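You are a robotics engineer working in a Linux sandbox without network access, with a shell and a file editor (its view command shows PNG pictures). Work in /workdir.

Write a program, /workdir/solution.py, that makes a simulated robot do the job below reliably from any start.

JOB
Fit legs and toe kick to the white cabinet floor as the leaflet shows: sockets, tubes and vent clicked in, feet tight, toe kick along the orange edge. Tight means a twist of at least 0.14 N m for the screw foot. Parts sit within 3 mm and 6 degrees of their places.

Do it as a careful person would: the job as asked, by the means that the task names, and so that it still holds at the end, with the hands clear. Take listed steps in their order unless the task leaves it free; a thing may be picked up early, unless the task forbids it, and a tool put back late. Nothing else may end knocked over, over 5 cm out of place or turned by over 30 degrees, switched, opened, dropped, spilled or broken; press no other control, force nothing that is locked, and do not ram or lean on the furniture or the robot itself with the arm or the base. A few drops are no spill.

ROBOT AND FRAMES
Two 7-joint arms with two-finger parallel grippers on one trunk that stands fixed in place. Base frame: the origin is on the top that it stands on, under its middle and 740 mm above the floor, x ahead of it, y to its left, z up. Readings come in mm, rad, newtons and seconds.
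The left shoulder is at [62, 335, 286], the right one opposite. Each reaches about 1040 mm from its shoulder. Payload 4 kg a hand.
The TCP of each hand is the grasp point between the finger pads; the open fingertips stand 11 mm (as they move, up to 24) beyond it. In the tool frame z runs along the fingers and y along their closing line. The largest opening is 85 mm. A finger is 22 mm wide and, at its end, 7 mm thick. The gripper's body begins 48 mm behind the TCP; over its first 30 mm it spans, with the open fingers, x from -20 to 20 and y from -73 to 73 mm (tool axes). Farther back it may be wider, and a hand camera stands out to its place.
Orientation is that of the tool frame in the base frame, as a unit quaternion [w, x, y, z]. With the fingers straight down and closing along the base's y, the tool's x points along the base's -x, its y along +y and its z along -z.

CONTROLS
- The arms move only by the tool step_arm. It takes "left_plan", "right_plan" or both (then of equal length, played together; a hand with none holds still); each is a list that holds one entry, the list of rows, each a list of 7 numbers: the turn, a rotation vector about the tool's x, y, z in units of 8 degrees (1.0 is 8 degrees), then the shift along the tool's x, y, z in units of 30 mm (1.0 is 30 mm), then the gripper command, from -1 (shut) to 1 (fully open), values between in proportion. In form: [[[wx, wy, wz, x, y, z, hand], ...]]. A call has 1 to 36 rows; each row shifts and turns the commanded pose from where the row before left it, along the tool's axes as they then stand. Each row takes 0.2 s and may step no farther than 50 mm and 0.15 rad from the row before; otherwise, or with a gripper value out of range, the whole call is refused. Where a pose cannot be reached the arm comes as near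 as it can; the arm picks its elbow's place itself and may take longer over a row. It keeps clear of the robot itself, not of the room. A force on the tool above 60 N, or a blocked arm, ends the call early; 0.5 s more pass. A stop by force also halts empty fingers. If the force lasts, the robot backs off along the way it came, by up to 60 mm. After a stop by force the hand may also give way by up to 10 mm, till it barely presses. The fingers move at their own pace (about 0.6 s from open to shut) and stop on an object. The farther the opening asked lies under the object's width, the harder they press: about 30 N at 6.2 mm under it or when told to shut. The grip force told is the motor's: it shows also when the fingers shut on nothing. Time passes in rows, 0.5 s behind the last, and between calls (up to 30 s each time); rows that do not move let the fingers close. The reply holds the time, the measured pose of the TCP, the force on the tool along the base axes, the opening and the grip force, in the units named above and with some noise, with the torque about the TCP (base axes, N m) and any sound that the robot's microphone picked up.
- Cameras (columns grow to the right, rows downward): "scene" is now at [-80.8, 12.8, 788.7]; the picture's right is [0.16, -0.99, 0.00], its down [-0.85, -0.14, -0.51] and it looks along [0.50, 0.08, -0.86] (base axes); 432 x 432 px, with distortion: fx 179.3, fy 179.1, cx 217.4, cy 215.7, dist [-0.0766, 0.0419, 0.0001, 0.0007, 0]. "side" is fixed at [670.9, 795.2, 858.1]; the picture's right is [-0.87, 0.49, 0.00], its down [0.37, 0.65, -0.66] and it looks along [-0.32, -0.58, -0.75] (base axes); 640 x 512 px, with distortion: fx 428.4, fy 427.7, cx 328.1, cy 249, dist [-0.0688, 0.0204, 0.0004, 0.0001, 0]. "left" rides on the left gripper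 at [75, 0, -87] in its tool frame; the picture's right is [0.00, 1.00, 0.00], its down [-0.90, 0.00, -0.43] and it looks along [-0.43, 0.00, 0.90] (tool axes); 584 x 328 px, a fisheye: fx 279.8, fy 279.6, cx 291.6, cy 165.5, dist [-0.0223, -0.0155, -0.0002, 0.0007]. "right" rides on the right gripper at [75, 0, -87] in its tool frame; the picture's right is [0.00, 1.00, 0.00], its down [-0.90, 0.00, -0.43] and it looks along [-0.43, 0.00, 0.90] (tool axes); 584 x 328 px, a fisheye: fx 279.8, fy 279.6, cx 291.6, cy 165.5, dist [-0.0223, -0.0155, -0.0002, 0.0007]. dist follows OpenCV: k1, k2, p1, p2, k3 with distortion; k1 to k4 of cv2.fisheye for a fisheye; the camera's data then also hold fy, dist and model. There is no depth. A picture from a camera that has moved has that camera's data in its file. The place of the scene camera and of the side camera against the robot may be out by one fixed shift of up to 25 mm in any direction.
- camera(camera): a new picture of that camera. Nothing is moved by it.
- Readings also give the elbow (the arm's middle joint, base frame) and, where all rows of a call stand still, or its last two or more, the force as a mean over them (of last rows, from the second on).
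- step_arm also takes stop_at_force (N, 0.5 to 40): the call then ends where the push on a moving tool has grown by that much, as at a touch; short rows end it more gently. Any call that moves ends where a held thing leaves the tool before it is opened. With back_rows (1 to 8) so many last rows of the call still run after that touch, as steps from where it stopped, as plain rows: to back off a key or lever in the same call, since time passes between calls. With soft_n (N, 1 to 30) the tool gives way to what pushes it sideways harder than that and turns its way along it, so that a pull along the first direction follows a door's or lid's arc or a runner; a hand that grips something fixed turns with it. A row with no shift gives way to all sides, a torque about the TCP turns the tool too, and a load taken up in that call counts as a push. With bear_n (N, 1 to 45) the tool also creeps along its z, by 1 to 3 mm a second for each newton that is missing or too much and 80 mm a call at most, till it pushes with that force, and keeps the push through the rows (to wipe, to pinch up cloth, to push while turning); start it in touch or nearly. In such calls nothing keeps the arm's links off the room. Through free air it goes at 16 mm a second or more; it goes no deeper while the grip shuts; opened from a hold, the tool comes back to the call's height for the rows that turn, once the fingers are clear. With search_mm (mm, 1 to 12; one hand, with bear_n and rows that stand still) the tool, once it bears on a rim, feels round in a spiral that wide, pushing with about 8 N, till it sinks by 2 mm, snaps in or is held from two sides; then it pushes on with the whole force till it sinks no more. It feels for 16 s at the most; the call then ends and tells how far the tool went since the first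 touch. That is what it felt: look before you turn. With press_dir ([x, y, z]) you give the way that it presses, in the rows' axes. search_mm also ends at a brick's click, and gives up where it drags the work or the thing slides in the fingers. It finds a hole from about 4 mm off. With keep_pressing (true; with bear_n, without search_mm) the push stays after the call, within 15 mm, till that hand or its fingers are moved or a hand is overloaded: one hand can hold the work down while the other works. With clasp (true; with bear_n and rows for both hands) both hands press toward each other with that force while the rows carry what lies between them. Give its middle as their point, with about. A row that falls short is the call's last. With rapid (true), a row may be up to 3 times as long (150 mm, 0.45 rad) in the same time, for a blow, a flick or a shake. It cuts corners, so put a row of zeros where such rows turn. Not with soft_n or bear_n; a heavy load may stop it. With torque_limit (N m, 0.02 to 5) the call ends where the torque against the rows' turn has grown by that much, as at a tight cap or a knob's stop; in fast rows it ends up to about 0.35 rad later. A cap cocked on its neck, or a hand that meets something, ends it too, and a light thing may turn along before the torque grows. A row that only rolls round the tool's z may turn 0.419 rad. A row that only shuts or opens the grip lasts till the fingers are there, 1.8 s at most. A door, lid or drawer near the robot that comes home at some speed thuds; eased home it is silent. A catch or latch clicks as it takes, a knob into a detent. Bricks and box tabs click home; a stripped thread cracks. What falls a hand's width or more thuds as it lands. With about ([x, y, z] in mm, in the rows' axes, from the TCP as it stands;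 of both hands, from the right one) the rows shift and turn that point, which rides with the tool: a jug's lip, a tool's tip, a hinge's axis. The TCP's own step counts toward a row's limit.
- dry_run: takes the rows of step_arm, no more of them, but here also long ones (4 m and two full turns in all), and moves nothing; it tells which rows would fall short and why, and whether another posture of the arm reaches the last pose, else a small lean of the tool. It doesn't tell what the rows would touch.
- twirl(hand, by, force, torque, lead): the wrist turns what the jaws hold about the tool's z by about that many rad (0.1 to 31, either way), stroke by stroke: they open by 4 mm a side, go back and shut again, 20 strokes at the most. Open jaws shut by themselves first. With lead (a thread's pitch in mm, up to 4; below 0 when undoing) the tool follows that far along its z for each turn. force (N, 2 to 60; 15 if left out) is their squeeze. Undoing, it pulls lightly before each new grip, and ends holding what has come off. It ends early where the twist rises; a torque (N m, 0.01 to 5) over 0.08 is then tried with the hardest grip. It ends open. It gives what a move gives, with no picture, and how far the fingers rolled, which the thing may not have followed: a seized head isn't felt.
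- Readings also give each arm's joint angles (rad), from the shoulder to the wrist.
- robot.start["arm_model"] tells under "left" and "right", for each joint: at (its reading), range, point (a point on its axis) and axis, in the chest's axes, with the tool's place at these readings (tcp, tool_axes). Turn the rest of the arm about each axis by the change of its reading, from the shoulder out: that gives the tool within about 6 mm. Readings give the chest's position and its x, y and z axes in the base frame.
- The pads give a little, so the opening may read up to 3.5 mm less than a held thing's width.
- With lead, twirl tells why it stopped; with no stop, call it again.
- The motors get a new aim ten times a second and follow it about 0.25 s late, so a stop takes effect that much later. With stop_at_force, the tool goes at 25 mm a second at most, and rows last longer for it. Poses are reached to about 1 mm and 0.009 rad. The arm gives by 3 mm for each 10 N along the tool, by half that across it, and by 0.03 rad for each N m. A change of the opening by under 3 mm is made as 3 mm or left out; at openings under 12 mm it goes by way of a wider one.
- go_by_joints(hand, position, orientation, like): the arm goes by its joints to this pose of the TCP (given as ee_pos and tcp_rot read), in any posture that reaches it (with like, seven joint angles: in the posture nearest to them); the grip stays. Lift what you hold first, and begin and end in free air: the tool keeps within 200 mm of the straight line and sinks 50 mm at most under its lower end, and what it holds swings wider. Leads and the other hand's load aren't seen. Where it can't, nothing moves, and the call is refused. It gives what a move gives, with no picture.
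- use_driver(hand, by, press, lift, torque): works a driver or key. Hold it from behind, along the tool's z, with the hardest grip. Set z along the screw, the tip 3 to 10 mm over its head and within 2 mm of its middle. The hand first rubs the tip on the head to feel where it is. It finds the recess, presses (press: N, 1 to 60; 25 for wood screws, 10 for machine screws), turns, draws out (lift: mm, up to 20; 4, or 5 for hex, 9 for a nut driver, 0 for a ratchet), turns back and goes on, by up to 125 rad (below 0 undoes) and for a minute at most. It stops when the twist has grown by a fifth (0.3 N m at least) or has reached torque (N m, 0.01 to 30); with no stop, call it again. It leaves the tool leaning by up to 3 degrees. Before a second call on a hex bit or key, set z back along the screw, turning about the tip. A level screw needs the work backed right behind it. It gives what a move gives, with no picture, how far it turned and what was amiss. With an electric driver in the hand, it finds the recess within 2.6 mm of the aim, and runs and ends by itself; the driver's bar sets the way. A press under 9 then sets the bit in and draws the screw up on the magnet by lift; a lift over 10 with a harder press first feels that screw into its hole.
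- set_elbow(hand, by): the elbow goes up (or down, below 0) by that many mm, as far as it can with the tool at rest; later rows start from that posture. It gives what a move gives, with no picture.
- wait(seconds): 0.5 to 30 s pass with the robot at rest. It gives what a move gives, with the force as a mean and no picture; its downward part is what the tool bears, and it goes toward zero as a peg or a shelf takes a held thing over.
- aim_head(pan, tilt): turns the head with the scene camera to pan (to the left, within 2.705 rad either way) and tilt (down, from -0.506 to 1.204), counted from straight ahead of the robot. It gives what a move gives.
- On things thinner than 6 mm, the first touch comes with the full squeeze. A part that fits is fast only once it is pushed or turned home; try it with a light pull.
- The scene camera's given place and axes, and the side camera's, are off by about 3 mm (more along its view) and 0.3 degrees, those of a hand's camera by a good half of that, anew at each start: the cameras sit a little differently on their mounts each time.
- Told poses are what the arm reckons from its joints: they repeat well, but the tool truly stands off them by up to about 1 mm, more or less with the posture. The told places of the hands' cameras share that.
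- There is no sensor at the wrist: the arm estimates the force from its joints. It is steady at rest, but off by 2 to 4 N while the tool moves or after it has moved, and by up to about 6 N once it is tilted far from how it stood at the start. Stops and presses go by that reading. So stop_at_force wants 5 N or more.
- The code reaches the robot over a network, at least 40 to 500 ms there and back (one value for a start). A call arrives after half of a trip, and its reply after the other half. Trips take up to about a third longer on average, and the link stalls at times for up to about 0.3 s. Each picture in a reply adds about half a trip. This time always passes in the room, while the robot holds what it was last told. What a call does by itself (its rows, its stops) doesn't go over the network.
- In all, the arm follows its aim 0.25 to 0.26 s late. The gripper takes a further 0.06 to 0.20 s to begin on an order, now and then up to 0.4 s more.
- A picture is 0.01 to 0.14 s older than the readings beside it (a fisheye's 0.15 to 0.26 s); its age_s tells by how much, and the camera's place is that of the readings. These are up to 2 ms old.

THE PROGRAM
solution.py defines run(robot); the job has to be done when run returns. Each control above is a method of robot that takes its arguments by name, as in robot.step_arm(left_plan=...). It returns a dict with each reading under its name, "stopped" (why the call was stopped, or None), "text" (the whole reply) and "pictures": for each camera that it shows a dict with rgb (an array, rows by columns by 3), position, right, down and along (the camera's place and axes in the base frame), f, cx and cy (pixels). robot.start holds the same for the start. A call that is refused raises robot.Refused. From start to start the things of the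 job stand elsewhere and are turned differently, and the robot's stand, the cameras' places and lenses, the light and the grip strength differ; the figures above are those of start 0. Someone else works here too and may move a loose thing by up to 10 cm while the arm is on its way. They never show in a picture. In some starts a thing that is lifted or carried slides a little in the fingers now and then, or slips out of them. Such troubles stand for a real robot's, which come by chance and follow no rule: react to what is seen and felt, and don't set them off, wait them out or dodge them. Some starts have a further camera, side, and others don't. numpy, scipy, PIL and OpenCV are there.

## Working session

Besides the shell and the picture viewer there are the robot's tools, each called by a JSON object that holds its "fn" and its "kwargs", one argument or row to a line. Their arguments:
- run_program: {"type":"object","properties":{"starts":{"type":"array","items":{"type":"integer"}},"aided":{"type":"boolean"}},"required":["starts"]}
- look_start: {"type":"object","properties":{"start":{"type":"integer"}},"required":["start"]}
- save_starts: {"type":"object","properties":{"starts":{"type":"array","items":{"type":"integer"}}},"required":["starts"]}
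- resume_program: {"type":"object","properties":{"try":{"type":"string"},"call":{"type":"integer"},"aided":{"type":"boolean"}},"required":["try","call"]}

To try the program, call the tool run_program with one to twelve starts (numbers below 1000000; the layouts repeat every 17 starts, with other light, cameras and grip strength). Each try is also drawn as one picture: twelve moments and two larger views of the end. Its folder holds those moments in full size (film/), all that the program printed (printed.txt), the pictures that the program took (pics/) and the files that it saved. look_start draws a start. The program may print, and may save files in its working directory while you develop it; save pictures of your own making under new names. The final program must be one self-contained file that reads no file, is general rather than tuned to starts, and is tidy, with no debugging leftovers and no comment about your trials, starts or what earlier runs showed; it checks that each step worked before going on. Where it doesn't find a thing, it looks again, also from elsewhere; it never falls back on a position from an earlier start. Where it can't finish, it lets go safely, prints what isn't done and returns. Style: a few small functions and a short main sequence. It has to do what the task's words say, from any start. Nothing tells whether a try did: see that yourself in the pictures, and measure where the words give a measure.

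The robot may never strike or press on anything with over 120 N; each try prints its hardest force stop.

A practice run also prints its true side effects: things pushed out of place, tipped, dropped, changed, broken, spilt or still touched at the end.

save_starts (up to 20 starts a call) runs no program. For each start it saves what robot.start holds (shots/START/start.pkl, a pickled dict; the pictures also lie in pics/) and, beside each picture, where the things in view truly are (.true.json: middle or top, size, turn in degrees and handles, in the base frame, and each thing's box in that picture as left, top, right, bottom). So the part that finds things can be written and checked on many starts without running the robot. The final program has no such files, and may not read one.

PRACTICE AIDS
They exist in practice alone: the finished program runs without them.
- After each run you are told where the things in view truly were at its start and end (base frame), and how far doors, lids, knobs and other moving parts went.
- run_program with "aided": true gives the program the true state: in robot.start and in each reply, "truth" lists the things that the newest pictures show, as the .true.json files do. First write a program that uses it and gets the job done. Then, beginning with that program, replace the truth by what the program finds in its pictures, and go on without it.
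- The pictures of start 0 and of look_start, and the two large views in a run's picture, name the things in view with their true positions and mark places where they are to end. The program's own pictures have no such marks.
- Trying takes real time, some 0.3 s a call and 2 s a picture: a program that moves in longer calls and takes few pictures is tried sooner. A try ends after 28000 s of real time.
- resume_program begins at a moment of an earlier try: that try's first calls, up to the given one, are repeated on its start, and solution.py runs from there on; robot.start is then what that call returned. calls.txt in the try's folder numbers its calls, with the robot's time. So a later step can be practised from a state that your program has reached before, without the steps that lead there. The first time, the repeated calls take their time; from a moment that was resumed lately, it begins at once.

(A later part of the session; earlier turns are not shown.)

{"fn": "run_program", "kwargs": {
  "starts": [8,11,14,15,16,46,64,34,38,39,91,43],
  "aided": true
}}

```text
start 8: the program ran to its end; ended at 1627 s after 541 calls; force stops 0; side effects: none; picture: runs/026_start8/film.png
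truly, at the start (base frame, mm): cabinet floor middle [322.0, -75.0, 9.0], turned -90.0 degrees; toe kick clip middle [85.0, 134.0, 14.0], turned -170.0 degrees; toe kick clip middle [531.0, 296.0, 14.0], turned 7.0 degrees; toe kick board middle [515.0, -370.0, 50.0], turned -90.0 degrees; leg socket middle [390.0, 178.0, 19.0], turned 167.0 degrees; leg tube middle [78.0, -439.0, 15.0], turned -126.0 degrees; screw foot middle [367.0, -347.0, 22.0], turned -90.0 degrees; leg socket middle [290.0, 174.0, 19.0], turned 102.0 degrees; leg tube middle [169.0, -489.0, 15.0], turned -89.0 degrees; screw foot middle [386.0, -557.0, 22.0], turned 19.0 degrees; leg socket middle [159.0, -104.0, 19.0], turned 98.0 degrees; leg tube middle [148.0, -316.0, 15.0], turned 113.0 degrees; screw foot middle [274.0, -512.0, 22.0], turned -95.0 degrees; leg socket middle [332.0, 305.0, 19.0], turned -49.0 degrees; leg tube middle [261.0, -385.0, 15.0], turned 63.0 degrees; screw foot middle [571.0, -250.0, 22.0], turned -37.0 degrees
truly, at the end (base frame, mm): cabinet floor middle [324.0, -77.0, 9.0], turned -88.0 degrees; toe kick clip middle [260.0, -204.0, 32.0], turned -88.0 degrees; toe kick clip middle [251.0, 45.0, 32.0], turned -88.0 degrees; toe kick board middle [227.0, -80.0, 66.0], turned -88.0 degrees; leg socket middle [388.0, -199.0, 26.0], turned -178.0 degrees; leg tube middle [271.0, -203.0, 62.0], turned -28.0 degrees; screw foot middle [378.0, 51.0, 93.0], turned -55.0 degrees; leg socket middle [378.0, 51.0, 26.0], turned 92.0 degrees; leg tube middle [378.0, 51.0, 62.0], turned -42.0 degrees; screw foot middle [388.0, -200.0, 93.0], turned 24.0 degrees; leg socket middle [260.0, 46.0, 26.0], turned 92.0 degrees; leg tube middle [388.0, -199.0, 62.0], turned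 1.0 degrees; screw foot middle [260.0, 46.0, 93.0], turned -90.0 degrees; leg socket middle [271.0, -204.0, 26.0], turned -88.0 degrees; leg tube middle [260.0, 46.0, 62.0], turned -117.0 degrees; screw foot middle [271.0, -203.0, 93.0], turned -15.0 degrees

start 11: the program ran to its end; ended at 2008 s after 682 calls; force stops 0; side effects: none; picture: runs/026_start11/film.png
truly, at the start (base frame, mm): cabinet floor middle [324.0, 120.0, 9.0], turned -90.0 degrees; toe kick clip middle [427.0, 355.0, 14.0], turned -93.0 degrees; toe kick clip middle [546.0, 509.0, 14.0], turned -36.0 degrees; toe kick board middle [515.0, -170.0, 50.0], turned -90.0 degrees; leg socket middle [126.0, 490.0, 19.0], turned 73.0 degrees; leg tube middle [296.0, -254.0, 15.0], turned -26.0 degrees; screw foot middle [80.0, -186.0, 22.0], turned 5.0 degrees; leg socket middle [227.0, 382.0, 19.0], turned -144.0 degrees; leg tube middle [438.0, -308.0, 15.0], turned 36.0 degrees; screw foot middle [685.0, -108.0, 22.0], turned 8.0 degrees; leg socket middle [136.0, 206.0, 19.0], turned 148.0 degrees; leg tube middle [157.0, -359.0, 15.0], turned -97.0 degrees; screw foot middle [591.0, -162.0, 22.0], turned 128.0 degrees; leg socket middle [336.0, 406.0, 19.0], turned -17.0 degrees; leg tube middle [128.0, -48.0, 15.0], turned -91.0 degrees; screw foot middle [346.0, -355.0, 22.0], turned 146.0 degrees
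truly, at the end (base frame, mm): cabinet floor middle [323.0, 120.0, 9.0], turned -92.0 degrees; toe kick clip middle [250.0, -3.0, 32.0], turned -91.0 degrees; toe kick clip middle [256.0, 248.0, 32.0], turned -91.0 degrees; toe kick board middle [224.0, 123.0, 66.0], turned 89.0 degrees; leg socket middle [261.0, -3.0, 26.0], turned -2.0 degrees; leg tube middle [261.0, -3.0, 62.0], turned 134.0 degrees; screw foot middle [269.0, 247.0, 93.0], turned -11.0 degrees; leg socket middle [268.0, 247.0, 26.0], turned 178.0 degrees; leg tube middle [268.0, 247.0, 62.0], turned -107.0 degrees; screw foot middle [386.0, 243.0, 93.0], turned 83.0 degrees; leg socket middle [379.0, -6.0, 26.0], turned 88.0 degrees; leg tube middle [386.0, 243.0, 62.0], turned -107.0 degrees; screw foot middle [379.0, -7.0, 93.0], turned 146.0 degrees; leg socket middle [386.0, 244.0, 26.0], turned -2.0 degrees; leg tube middle [379.0, -6.0, 62.0], turned 73.0 degrees; screw foot middle [261.0, -3.0, 93.0], turned -96.0 degrees

start 14: the program ran to its end; ended at 1660 s after 585 calls; force stops 0; side effects: none; picture: runs/026_start14/film.png
truly, at the start (base frame, mm): cabinet floor middle [324.0, 120.0, 9.0], turned -90.0 degrees; toe kick clip middle [428.0, 368.0, 14.0], turned 2.0 degrees; toe kick clip middle [377.0, 532.0, 14.0], turned 43.0 degrees; toe kick board middle [515.0, -170.0, 50.0], turned -90.0 degrees; leg socket middle [157.0, 122.0, 19.0], turned -73.0 degrees; leg tube middle [160.0, -248.0, 15.0], turned 143.0 degrees; screw foot middle [288.0, -202.0, 22.0], turned -96.0 degrees; leg socket middle [283.0, 373.0, 19.0], turned 106.0 degrees; leg tube middle [170.0, -64.0, 15.0], turned 61.0 degrees; screw foot middle [356.0, -279.0, 22.0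], turned 21.0 degrees; leg socket middle [165.0, 350.0, 19.0], turned -17.0 degrees; leg tube middle [101.0, -164.0, 15.0], turned 11.0 degrees; screw foot middle [433.0, -147.0, 22.0], turned -90.0 degrees; leg socket middle [58.0, 165.0, 19.0], turned -95.0 degrees; leg tube middle [342.0, -390.0, 15.0], turned 102.0 degrees; screw foot middle [574.0, -166.0, 22.0], turned -134.0 degrees
truly, at the end (base frame, mm): cabinet floor middle [324.0, 121.0, 9.0], turned -92.0 degrees; toe kick clip middle [250.0, -2.0, 32.0], turned -92.0 degrees; toe kick clip middle [258.0, 249.0, 32.0], turned -92.0 degrees; toe kick board middle [225.0, 125.0, 66.0], turned 88.0 degrees; leg socket middle [262.0, -2.0, 26.0], turned -92.0 degrees; leg tube middle [262.0, -2.0, 62.0], turned 41.0 degrees; screw foot middle [380.0, -6.0, 93.0], turned -82.0 degrees; leg socket middle [389.0, 244.0, 26.0], turned 88.0 degrees; leg tube middle [389.0, 244.0, 62.0], turned -107.0 degrees; screw foot middle [262.0, -2.0, 93.0], turned 80.0 degrees; leg socket middle [271.0, 248.0, 26.0], turned -2.0 degrees; leg tube middle [380.0, -6.0, 62.0], turned -122.0 degrees; screw foot middle [389.0, 245.0, 93.0], turned -88.0 degrees; leg socket middle [380.0, -6.0, 26.0], turned 178.0 degrees; leg tube middle [270.0, 248.0, 62.0], turned 41.0 degrees; screw foot middle [270.0, 248.0, 93.0], turned -30.0 degrees

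start 15: the program ran to its end; ended at 1488 s after 466 calls; force stops 0; side effects: none; picture: runs/026_start15/film.png
truly, at the start (base frame, mm): cabinet floor middle [253.0, -40.0, 9.0], turned -93.0 degrees; toe kick clip middle [168.0, 267.0, 14.0], turned -77.0 degrees; toe kick clip middle [383.0, 348.0, 14.0], turned -79.0 degrees; toe kick board middle [465.0, -320.0, 50.0], turned -90.0 degrees; leg socket middle [32.0, 209.0, 19.0], turned -5.0 degrees; leg tube middle [238.0, -275.0, 15.0], turned 4.0 degrees; screw foot middle [394.0, -421.0, 22.0], turned 44.0 degrees; leg socket middle [538.0, 395.0, 19.0], turned 144.0 degrees; leg tube middle [576.0, -320.0, 15.0], turned -82.0 degrees; screw foot middle [307.0, -419.0, 22.0], turned -174.0 degrees; leg socket middle [271.0, 218.0, 19.0], turned 20.0 degrees; leg tube middle [334.0, -526.0, 15.0], turned -177.0 degrees; screw foot middle [512.0, -364.0, 22.0], turned 95.0 degrees; leg socket middle [375.0, 231.0, 19.0], turned -146.0 degrees; leg tube middle [220.0, -462.0, 15.0], turned -53.0 degrees; screw foot middle [200.0, -348.0, 22.0], turned 17.0 degrees
truly, at the end (base frame, mm): cabinet floor middle [253.0, -39.0, 9.0], turned -94.0 degrees; toe kick clip middle [192.0, 90.0, 32.0], turned -94.0 degrees; toe kick clip middle [175.0, -160.0, 32.0], turned -93.0 degrees; toe kick board middle [155.0, -34.0, 66.0], turned -94.0 degrees; leg socket middle [304.0, -168.0, 26.0], turned 176.0 degrees; leg tube middle [322.0, 81.0, 62.0], turned -50.0 degrees; screw foot middle [205.0, 90.0, 93.0], turned 96.0 degrees; leg socket middle [204.0, 90.0, 26.0], turned 86.0 degrees; leg tube middle [185.0, -160.0, 62.0], turned 101.0 degrees; screw foot middle [304.0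, -167.0, 94.0], turned -72.0 degrees; leg socket middle [186.0, -160.0, 26.0], turned -4.0 degrees; leg tube middle [205.0, 90.0, 62.0], turned -64.0 degrees; screw foot middle [322.0, 81.0, 93.0], turned -164.0 degrees; leg socket middle [322.0, 81.0, 26.0], turned 176.0 degrees; leg tube middle [304.0, -168.0, 62.0], turned -64.0 degrees; screw foot middle [185.0, -160.0, 93.0], turned -63.0 degrees

start 16: the program ran to its end; ended at 1488 s after 500 calls; force stops 0; side effects: none; picture: runs/026_start16/film.png
truly, at the start (base frame, mm): cabinet floor middle [293.0, -211.0, 9.0], turned -94.0 degrees; toe kick clip middle [435.0, 114.0, 14.0], turned 100.0 degrees; toe kick clip middle [531.0, 275.0, 14.0], turned 7.0 degrees; toe kick board middle [515.0, -470.0, 50.0], turned -90.0 degrees; leg socket middle [148.0, 57.0, 19.0], turned 121.0 degrees; leg tube middle [166.0, -464.0, 15.0], turned -2.0 degrees; screw foot middle [439.0, -609.0, 22.0], turned 94.0 degrees; leg socket middle [199.0, 206.0, 19.0], turned 54.0 degrees; leg tube middle [275.0, -621.0, 15.0], turned 59.0 degrees; screw foot middle [328.0, -447.0, 22.0], turned -90.0 degrees; leg socket middle [479.0, -198.0, 19.0], turned -159.0 degrees; leg tube middle [123.0, -611.0, 15.0], turned 155.0 degrees; screw foot middle [349.0, -654.0, 22.0], turned 88.0 degrees; leg socket middle [293.0, 135.0, 19.0], turned -15.0 degrees; leg tube middle [258.0, -525.0, 15.0], turned -61.0 degrees; screw foot middle [576.0, -353.0, 22.0], turned -33.0 degrees
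truly, at the end (base frame, mm): cabinet floor middle [288.0, -213.0, 9.0], turned -95.0 degrees; toe kick clip middle [208.0, -332.0, 32.0], turned -95.0 degrees; toe kick clip middle [231.0, -82.0, 32.0], turned -95.0 degrees; toe kick board middle [190.0, -204.0, 66.0], turned -95.0 degrees; leg socket middle [359.0, -94.0, 26.0], turned 175.0 degrees; leg tube middle [359.0, -94.0, 62.0], turned 130.0 degrees; screw foot middle [359.0, -94.0, 93.0], turned 105.0 degrees; leg socket middle [218.0, -332.0, 26.0], turned 85.0 degrees; leg tube middle [218.0, -332.0, 62.0], turned -80.0 degrees; screw foot middle [242.0, -83.0, 93.0], turned -78.0 degrees; leg socket middle [336.0, -343.0, 26.0], turned 175.0 degrees; leg tube middle [242.0, -83.0, 62.0], turned 114.0 degrees; screw foot middle [217.0, -332.0, 93.0], turned 100.0 degrees; leg socket middle [242.0, -83.0, 26.0], turned -5.0 degrees; leg tube middle [336.0, -342.0, 62.0], turned 40.0 degrees; screw foot middle [336.0, -342.0, 93.0], turned -140.0 degrees

start 46: the program ran to its end; ended at 1774 s after 605 calls; force stops 0; side effects: none; picture: runs/026_start46/film.png
truly, at the start (base frame, mm): cabinet floor middle [237.0, 15.0, 9.0], turned -96.0 degrees; toe kick clip middle [442.0, 293.0, 14.0], turned -88.0 degrees; toe kick clip middle [347.0, 312.0, 14.0], turned -7.0 degrees; toe kick board middle [515.0, -270.0, 50.0], turned -90.0 degrees; leg socket middle [253.0, 384.0, 19.0], turned -165.0 degrees; leg tube middle [663.0, -240.0, 15.0], turned -137.0 degrees; screw foot middle [193.0, -238.0, 22.0], turned -173.0 degrees; leg socket middle [215.0, 266.0, 19.0], turned 153.0 degrees; leg tube middle [604.0, -127.0, 15.0], turned -65.0 degrees; screw foot middle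 [432.0, -485.0, 22.0], turned -178.0 degrees; leg socket middle [368.0, 454.0, 19.0], turned 101.0 degrees; leg tube middle [449.0, -148.0, 15.0], turned 140.0 degrees; screw foot middle [433.0, -247.0, 22.0], turned -90.0 degrees; leg socket middle [464.0, 369.0, 19.0], turned -7.0 degrees; leg tube middle [390.0, -396.0, 15.0], turned -103.0 degrees; screw foot middle [278.0, -324.0, 22.0], turned 82.0 degrees
truly, at the end (base frame, mm): cabinet floor middle [239.0, 15.0, 9.0], turned -97.0 degrees; toe kick clip middle [153.0, -100.0, 32.0], turned -97.0 degrees; toe kick clip middle [185.0, 147.0, 32.0], turned -97.0 degrees; toe kick board middle [140.0, 28.0, 66.0], turned 83.0 degrees; leg socket middle [165.0, -101.0, 26.0], turned 173.0 degrees; leg tube middle [165.0, -101.0, 62.0], turned 84.0 degrees; screw foot middle [197.0, 146.0, 93.0], turned -88.0 degrees; leg socket middle [197.0, 147.0, 26.0], turned 173.0 degrees; leg tube middle [314.0, 131.0, 62.0], turned -82.0 degrees; screw foot middle [283.0, -116.0, 93.0], turned -48.0 degrees; leg socket middle [314.0, 132.0, 26.0], turned 83.0 degrees; leg tube middle [282.0, -116.0, 62.0], turned 68.0 degrees; screw foot middle [313.0, 131.0, 93.0], turned -5.0 degrees; leg socket middle [282.0, -116.0, 26.0], turned -97.0 degrees; leg tube middle [197.0, 146.0, 62.0], turned -67.0 degrees; screw foot middle [166.0, -102.0, 93.0], turned 15.0 degrees

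start 64: the program ran to its end; ended at 1521 s after 475 calls; force stops 0; side effects: none; picture: runs/026_start64/film.png
truly, at the start (base frame, mm): cabinet floor middle [274.0, 170.0, 9.0], turned -90.0 degrees; toe kick clip middle [414.0, 416.0, 14.0], turned -97.0 degrees; toe kick clip middle [470.0, 553.0, 14.0], turned -88.0 degrees; toe kick board middle [465.0, -120.0, 50.0], turned -90.0 degrees; leg socket middle [118.0, 437.0, 19.0], turned 156.0 degrees; leg tube middle [435.0, 142.0, 15.0], turned -9.0 degrees; screw foot middle [80.0, 208.0, 22.0], turned -82.0 degrees; leg socket middle [145.0, 550.0, 19.0], turned 48.0 degrees; leg tube middle [120.0, 23.0, 15.0], turned -71.0 degrees; screw foot middle [250.0, -292.0, 22.0], turned -114.0 degrees; leg socket middle [224.0, 519.0, 19.0], turned 89.0 degrees; leg tube middle [208.0, -72.0, 15.0], turned 29.0 degrees; screw foot middle [416.0, -305.0, 22.0], turned 3.0 degrees; leg socket middle [295.0, 399.0, 19.0], turned -61.0 degrees; leg tube middle [-3.0, -128.0, 15.0], turned -166.0 degrees; screw foot middle [383.0, -163.0, 22.0], turned -90.0 degrees
truly, at the end (base frame, mm): cabinet floor middle [272.0, 169.0, 9.0], turned -90.0 degrees; toe kick clip middle [204.0, 44.0, 32.0], turned -90.0 degrees; toe kick clip middle [202.0, 294.0, 32.0], turned -89.0 degrees; toe kick board middle [174.0, 169.0, 66.0], turned 90.0 degrees; leg socket middle [213.0, 293.0, 26.0], turned 90.0 degrees; leg tube middle [213.0, 293.0, 62.0], turned -91.0 degrees; screw foot middle [332.0, 293.0, 93.0], turned -124.0 degrees; leg socket middle [214.0, 43.0, 26.0], turned 0.0 degrees; leg tube middle [214.0, 43.0, 62.0], turned -119.0 degrees; screw foot middle [332.0, 44.0,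 93.0], turned -140.0 degrees; leg socket middle [332.0, 44.0, 26.0], turned 90.0 degrees; leg tube middle [332.0, 44.0, 62.0], turned -135.0 degrees; screw foot middle [213.0, 293.0, 93.0], turned 80.0 degrees; leg socket middle [331.0, 294.0, 26.0], turned -90.0 degrees; leg tube middle [331.0, 294.0, 62.0], turned -104.0 degrees; screw foot middle [214.0, 43.0, 93.0], turned -132.0 degrees

start 34: the program ran to its end; ended at 1756 s after 630 calls; force stops 0; side effects: none; picture: runs/026_start34/film.png
truly, at the start (base frame, mm): cabinet floor middle [350.0, 147.0, 9.0], turned -82.0 degrees; toe kick clip middle [420.0, 456.0, 14.0], turned 112.0 degrees; toe kick clip middle [396.0, 645.0, 14.0], turned -13.0 degrees; toe kick board middle [515.0, -170.0, 50.0], turned -90.0 degrees; leg socket middle [137.0, 174.0, 19.0], turned -8.0 degrees; leg tube middle [265.0, -236.0, 15.0], turned -38.0 degrees; screw foot middle [138.0, -153.0, 22.0], turned 24.0 degrees; leg socket middle [135.0, 435.0, 19.0], turned 111.0 degrees; leg tube middle [136.0, 81.0, 15.0], turned -136.0 degrees; screw foot middle [211.0, -371.0, 22.0], turned -49.0 degrees; leg socket middle [162.0, 336.0, 19.0], turned 75.0 degrees; leg tube middle [244.0, -116.0, 15.0], turned 134.0 degrees; screw foot middle [369.0, -283.0, 22.0], turned -63.0 degrees; leg socket middle [256.0, 416.0, 19.0], turned 129.0 degrees; leg tube middle [311.0, -140.0, 15.0], turned 79.0 degrees; screw foot middle [364.0, -383.0, 22.0], turned -57.0 degrees
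truly, at the end (base frame, mm): cabinet floor middle [355.0, 145.0, 9.0], turned -81.0 degrees; toe kick clip middle [308.0, 10.0, 32.0], turned -81.0 degrees; toe kick clip middle [268.0, 257.0, 32.0], turned -81.0 degrees; toe kick board middle [260.0, 129.0, 66.0], turned -81.0 degrees; leg socket middle [317.0, 12.0, 26.0], turned -81.0 degrees; leg tube middle [393.0, 278.0, 62.0], turned -111.0 degrees; screw foot middle [393.0, 278.0, 93.0], turned 155.0 degrees; leg socket middle [277.0, 259.0, 26.0], turned 9.0 degrees; leg tube middle [317.0, 12.0, 62.0], turned -21.0 degrees; screw foot middle [277.0, 259.0, 93.0], turned -51.0 degrees; leg socket middle [434.0, 31.0, 26.0], turned 99.0 degrees; leg tube middle [277.0, 259.0, 62.0], turned -80.0 degrees; screw foot middle [318.0, 12.0, 93.0], turned 25.0 degrees; leg socket middle [393.0, 278.0, 26.0], turned 99.0 degrees; leg tube middle [434.0, 32.0, 62.0], turned -111.0 degrees; screw foot middle [434.0, 32.0, 93.0], turned -44.0 degrees

start 38: the program ran to its end; ended at 1972 s after 627 calls; force stops 0; side effects: none; picture: runs/026_start38/film.png
truly, at the start (base frame, mm): cabinet floor middle [274.0, 170.0, 9.0], turned -90.0 degrees; toe kick clip middle [342.0, 417.0, 14.0], turned -163.0 degrees; toe kick clip middle [466.0, 532.0, 14.0], turned 88.0 degrees; toe kick board middle [465.0, -120.0, 50.0], turned -90.0 degrees; leg socket middle [148.0, 609.0, 19.0], turned -127.0 degrees; leg tube middle [349.0, -358.0, 15.0], turned -147.0 degrees; screw foot middle [598.0, -75.0, 22.0], turned 90.0 degrees; leg socket middle [254.0, 449.0, 19.0], turned -161.0 degrees; leg tube middle [91.0, 108.0, 15.0], turned -104.0 degrees; screw foot middle [262.0, -156.0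, 22.0], turned 91.0 degrees; leg socket middle [330.0, 559.0, 19.0], turned 169.0 degrees; leg tube middle [174.0, -54.0, 15.0], turned -73.0 degrees; screw foot middle [521.0, -28.0, 22.0], turned -116.0 degrees; leg socket middle [109.0, 439.0, 19.0], turned -72.0 degrees; leg tube middle [424.0, -250.0, 15.0], turned 86.0 degrees; screw foot middle [383.0, -163.0, 22.0], turned -90.0 degrees
truly, at the end (base frame, mm): cabinet floor middle [279.0, 170.0, 9.0], turned -93.0 degrees; toe kick clip middle [216.0, 298.0, 32.0], turned -93.0 degrees; toe kick clip middle [202.0, 48.0, 32.0], turned -93.0 degrees; toe kick board middle [180.0, 175.0, 66.0], turned 87.0 degrees; leg socket middle [332.0, 41.0, 26.0], turned -93.0 degrees; leg tube middle [346.0, 291.0, 62.0], turned -153.0 degrees; screw foot middle [332.0, 42.0, 93.0], turned 28.0 degrees; leg socket middle [214.0, 48.0, 26.0], turned 177.0 degrees; leg tube middle [228.0, 297.0, 62.0], turned -94.0 degrees; screw foot middle [228.0, 297.0, 93.0], turned -30.0 degrees; leg socket middle [346.0, 291.0, 26.0], turned 177.0 degrees; leg tube middle [332.0, 41.0, 62.0], turned -139.0 degrees; screw foot middle [346.0, 291.0, 93.0], turned -40.0 degrees; leg tube middle [214.0, 48.0, 62.0], turned -155.0 degrees; screw foot middle [214.0, 48.0, 93.0], turned -59.0 degrees; air vent middle [180.0, 175.0, 91.0], turned -93.0 degrees

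start 39: the program ran to its end; ended at 4385 s after 1610 calls; force stops 0; side effects: none; picture: runs/026_start39/film.png
truly, at the start (base frame, mm): cabinet floor middle [324.0, 20.0, 9.0], turned -90.0 degrees; toe kick clip middle [398.0, 257.0, 14.0], turned -80.0 degrees; toe kick clip middle [408.0, 417.0, 14.0], turned 60.0 degrees; toe kick board middle [515.0, -270.0, 50.0], turned -90.0 degrees; leg socket middle [155.0, 407.0, 19.0], turned -158.0 degrees; leg tube middle [380.0, -393.0, 15.0], turned -44.0 degrees; screw foot middle [99.0, 58.0, 22.0], turned 123.0 degrees; leg socket middle [295.0, 311.0, 19.0], turned 24.0 degrees; leg tube middle [213.0, -255.0, 15.0], turned -158.0 degrees; screw foot middle [567.0, -135.0, 22.0], turned 98.0 degrees; leg socket middle [44.0, 214.0, 19.0], turned -33.0 degrees; leg tube middle [303.0, -482.0, 15.0], turned -30.0 degrees; screw foot middle [244.0, -395.0, 22.0], turned 136.0 degrees; leg socket middle [157.0, 171.0, 19.0], turned -63.0 degrees; leg tube middle [593.0, -394.0, 15.0], turned -57.0 degrees; screw foot middle [606.0, -222.0, 22.0], turned 35.0 degrees
truly, at the end (base frame, mm): cabinet floor middle [321.0, 19.0, 9.0], turned -92.0 degrees; toe kick clip middle [256.0, 146.0, 32.0], turned -92.0 degrees; toe kick clip middle [248.0, -106.0, 32.0], turned -92.0 degrees; toe kick board middle [224.0, 21.0, 66.0], turned -92.0 degrees; leg socket middle [259.0, -105.0, 26.0], turned -92.0 degrees; leg tube middle [265.0, 145.0, 62.0], turned -75.0 degrees; screw foot middle [265.0, 146.0, 93.0], turned 79.0 degrees; leg socket middle [384.0, 142.0, 26.0], turned -2.0 degrees; leg tube middle [260.0, -104.0, 62.0], turned 179.0 degrees; screw foot middle [384.0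, 143.0, 93.0], turned 113.0 degrees; leg socket middle [377.0, -108.0, 26.0], turned 178.0 degrees; leg tube middle [384.0, 142.0, 62.0], turned -151.0 degrees; screw foot middle [260.0, -104.0, 93.0], turned 123.0 degrees; leg socket middle [266.0, 145.0, 26.0], turned -92.0 degrees; leg tube middle [377.0, -108.0, 62.0], turned 103.0 degrees; screw foot middle [377.0, -108.0, 93.0], turned 65.0 degrees

start 91: the program ran to its end; ended at 1867 s after 648 calls; force stops 0; side effects: none; picture: runs/026_start91/film.png
truly, at the start (base frame, mm): cabinet floor middle [324.0, 20.0, 9.0], turned -90.0 degrees; toe kick clip middle [457.0, 307.0, 14.0], turned -90.0 degrees; toe kick clip middle [441.0, 491.0, 14.0], turned 177.0 degrees; toe kick board middle [476.0, -267.0, 44.0], turned -89.0 degrees; leg socket middle [246.0, 355.0, 19.0], turned -169.0 degrees; leg tube middle [135.0, -80.0, 15.0], turned -179.0 degrees; screw foot middle [304.0, -323.0, 22.0], turned 50.0 degrees; leg socket middle [174.0, 442.0, 19.0], turned -110.0 degrees; leg tube middle [427.0, -492.0, 15.0], turned 160.0 degrees; screw foot middle [569.0, -224.0, 22.0], turned -63.0 degrees; leg socket middle [277.0, 270.0, 19.0], turned 94.0 degrees; leg tube middle [127.0, -228.0, 15.0], turned -168.0 degrees; screw foot middle [672.0, -209.0, 22.0], turned -70.0 degrees; leg socket middle [323.0, 364.0, 19.0], turned -86.0 degrees; leg tube middle [58.0, -408.0, 15.0], turned 6.0 degrees; screw foot middle [376.0, -406.0, 22.0], turned -15.0 degrees
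truly, at the end (base frame, mm): cabinet floor middle [323.0, 22.0, 9.0], turned -92.0 degrees; toe kick clip middle [258.0, 150.0, 32.0], turned -92.0 degrees; toe kick clip middle [249.0, -102.0, 32.0], turned -92.0 degrees; toe kick board middle [224.0, 25.0, 66.0], turned -92.0 degrees; leg socket middle [378.0, -105.0, 26.0], turned 178.0 degrees; leg tube middle [378.0, -105.0, 62.0], turned 88.0 degrees; screw foot middle [268.0, 149.0, 93.0], turned 152.0 degrees; leg socket middle [261.0, -101.0, 26.0], turned -92.0 degrees; leg tube middle [268.0, 149.0, 62.0], turned -77.0 degrees; screw foot middle [378.0, -105.0, 93.0], turned -48.0 degrees; leg socket middle [269.0, 148.0, 26.0], turned 88.0 degrees; leg tube middle [387.0, 144.0, 62.0], turned 58.0 degrees; screw foot middle [387.0, 144.0, 93.0], turned -54.0 degrees; leg socket middle [387.0, 144.0, 26.0], turned -92.0 degrees; leg tube middle [261.0, -101.0, 62.0], turned 58.0 degrees; screw foot middle [261.0, -101.0, 93.0], turned 14.0 degrees

start 43: the program ran to its end; ended at 1813 s after 648 calls; force stops 0; side effects: none; picture: runs/026_start43/film.png
truly, at the start (base frame, mm): cabinet floor middle [333.0, 155.0, 9.0], turned -87.0 degrees; toe kick clip middle [423.0, 410.0, 14.0], turned -82.0 degrees; toe kick clip middle [507.0, 539.0, 14.0], turned 170.0 degrees; toe kick board middle [515.0, -170.0, 50.0], turned -90.0 degrees; leg socket middle [143.0, 324.0, 19.0], turned -179.0 degrees; leg tube middle [302.0, -236.0, 15.0], turned -50.0 degrees; screw foot middle [160.0, -24.0, 22.0], turned -68.0 degrees; leg socket middle [323.0, 461.0, 19.0], turned 60.0 degrees; leg tube middle [185.0, -260.0, 15.0], turned 36.0 degrees; screw foot middle [419.0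, -326.0, 22.0], turned 85.0 degrees; leg socket middle [126.0, 431.0, 19.0], turned -3.0 degrees; leg tube middle [219.0, -390.0, 15.0], turned -73.0 degrees; screw foot middle [298.0, -137.0, 22.0], turned 115.0 degrees; leg socket middle [236.0, 435.0, 19.0], turned 25.0 degrees; leg tube middle [74.0, -95.0, 15.0], turned 68.0 degrees; screw foot middle [592.0, -172.0, 22.0], turned 16.0 degrees
truly, at the end (base frame, mm): cabinet floor middle [331.0, 153.0, 9.0], turned -84.0 degrees; toe kick clip middle [274.0, 22.0, 32.0], turned -85.0 degrees; toe kick clip middle [250.0, 272.0, 32.0], turned -85.0 degrees; toe kick board middle [234.0, 145.0, 66.0], turned -84.0 degrees; leg socket middle [285.0, 22.0, 26.0], turned -174.0 degrees; leg tube middle [261.0, 271.0, 62.0], turned -99.0 degrees; screw foot middle [261.0, 271.0, 93.0], turned -133.0 degrees; leg socket middle [378.0, 283.0, 26.0], turned 6.0 degrees; leg tube middle [285.0, 22.0, 62.0], turned -113.0 degrees; screw foot middle [285.0, 21.0, 93.0], turned 141.0 degrees; leg socket middle [261.0, 271.0, 26.0], turned -84.0 degrees; leg tube middle [378.0, 282.0, 62.0], turned -99.0 degrees; screw foot middle [378.0, 282.0, 93.0], turned 95.0 degrees; leg socket middle [402.0, 34.0, 26.0], turned 6.0 degrees; leg tube middle [402.0, 34.0, 62.0], turned -54.0 degrees; screw foot middle [401.0, 34.0, 93.0], turned 55.0 degrees
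```

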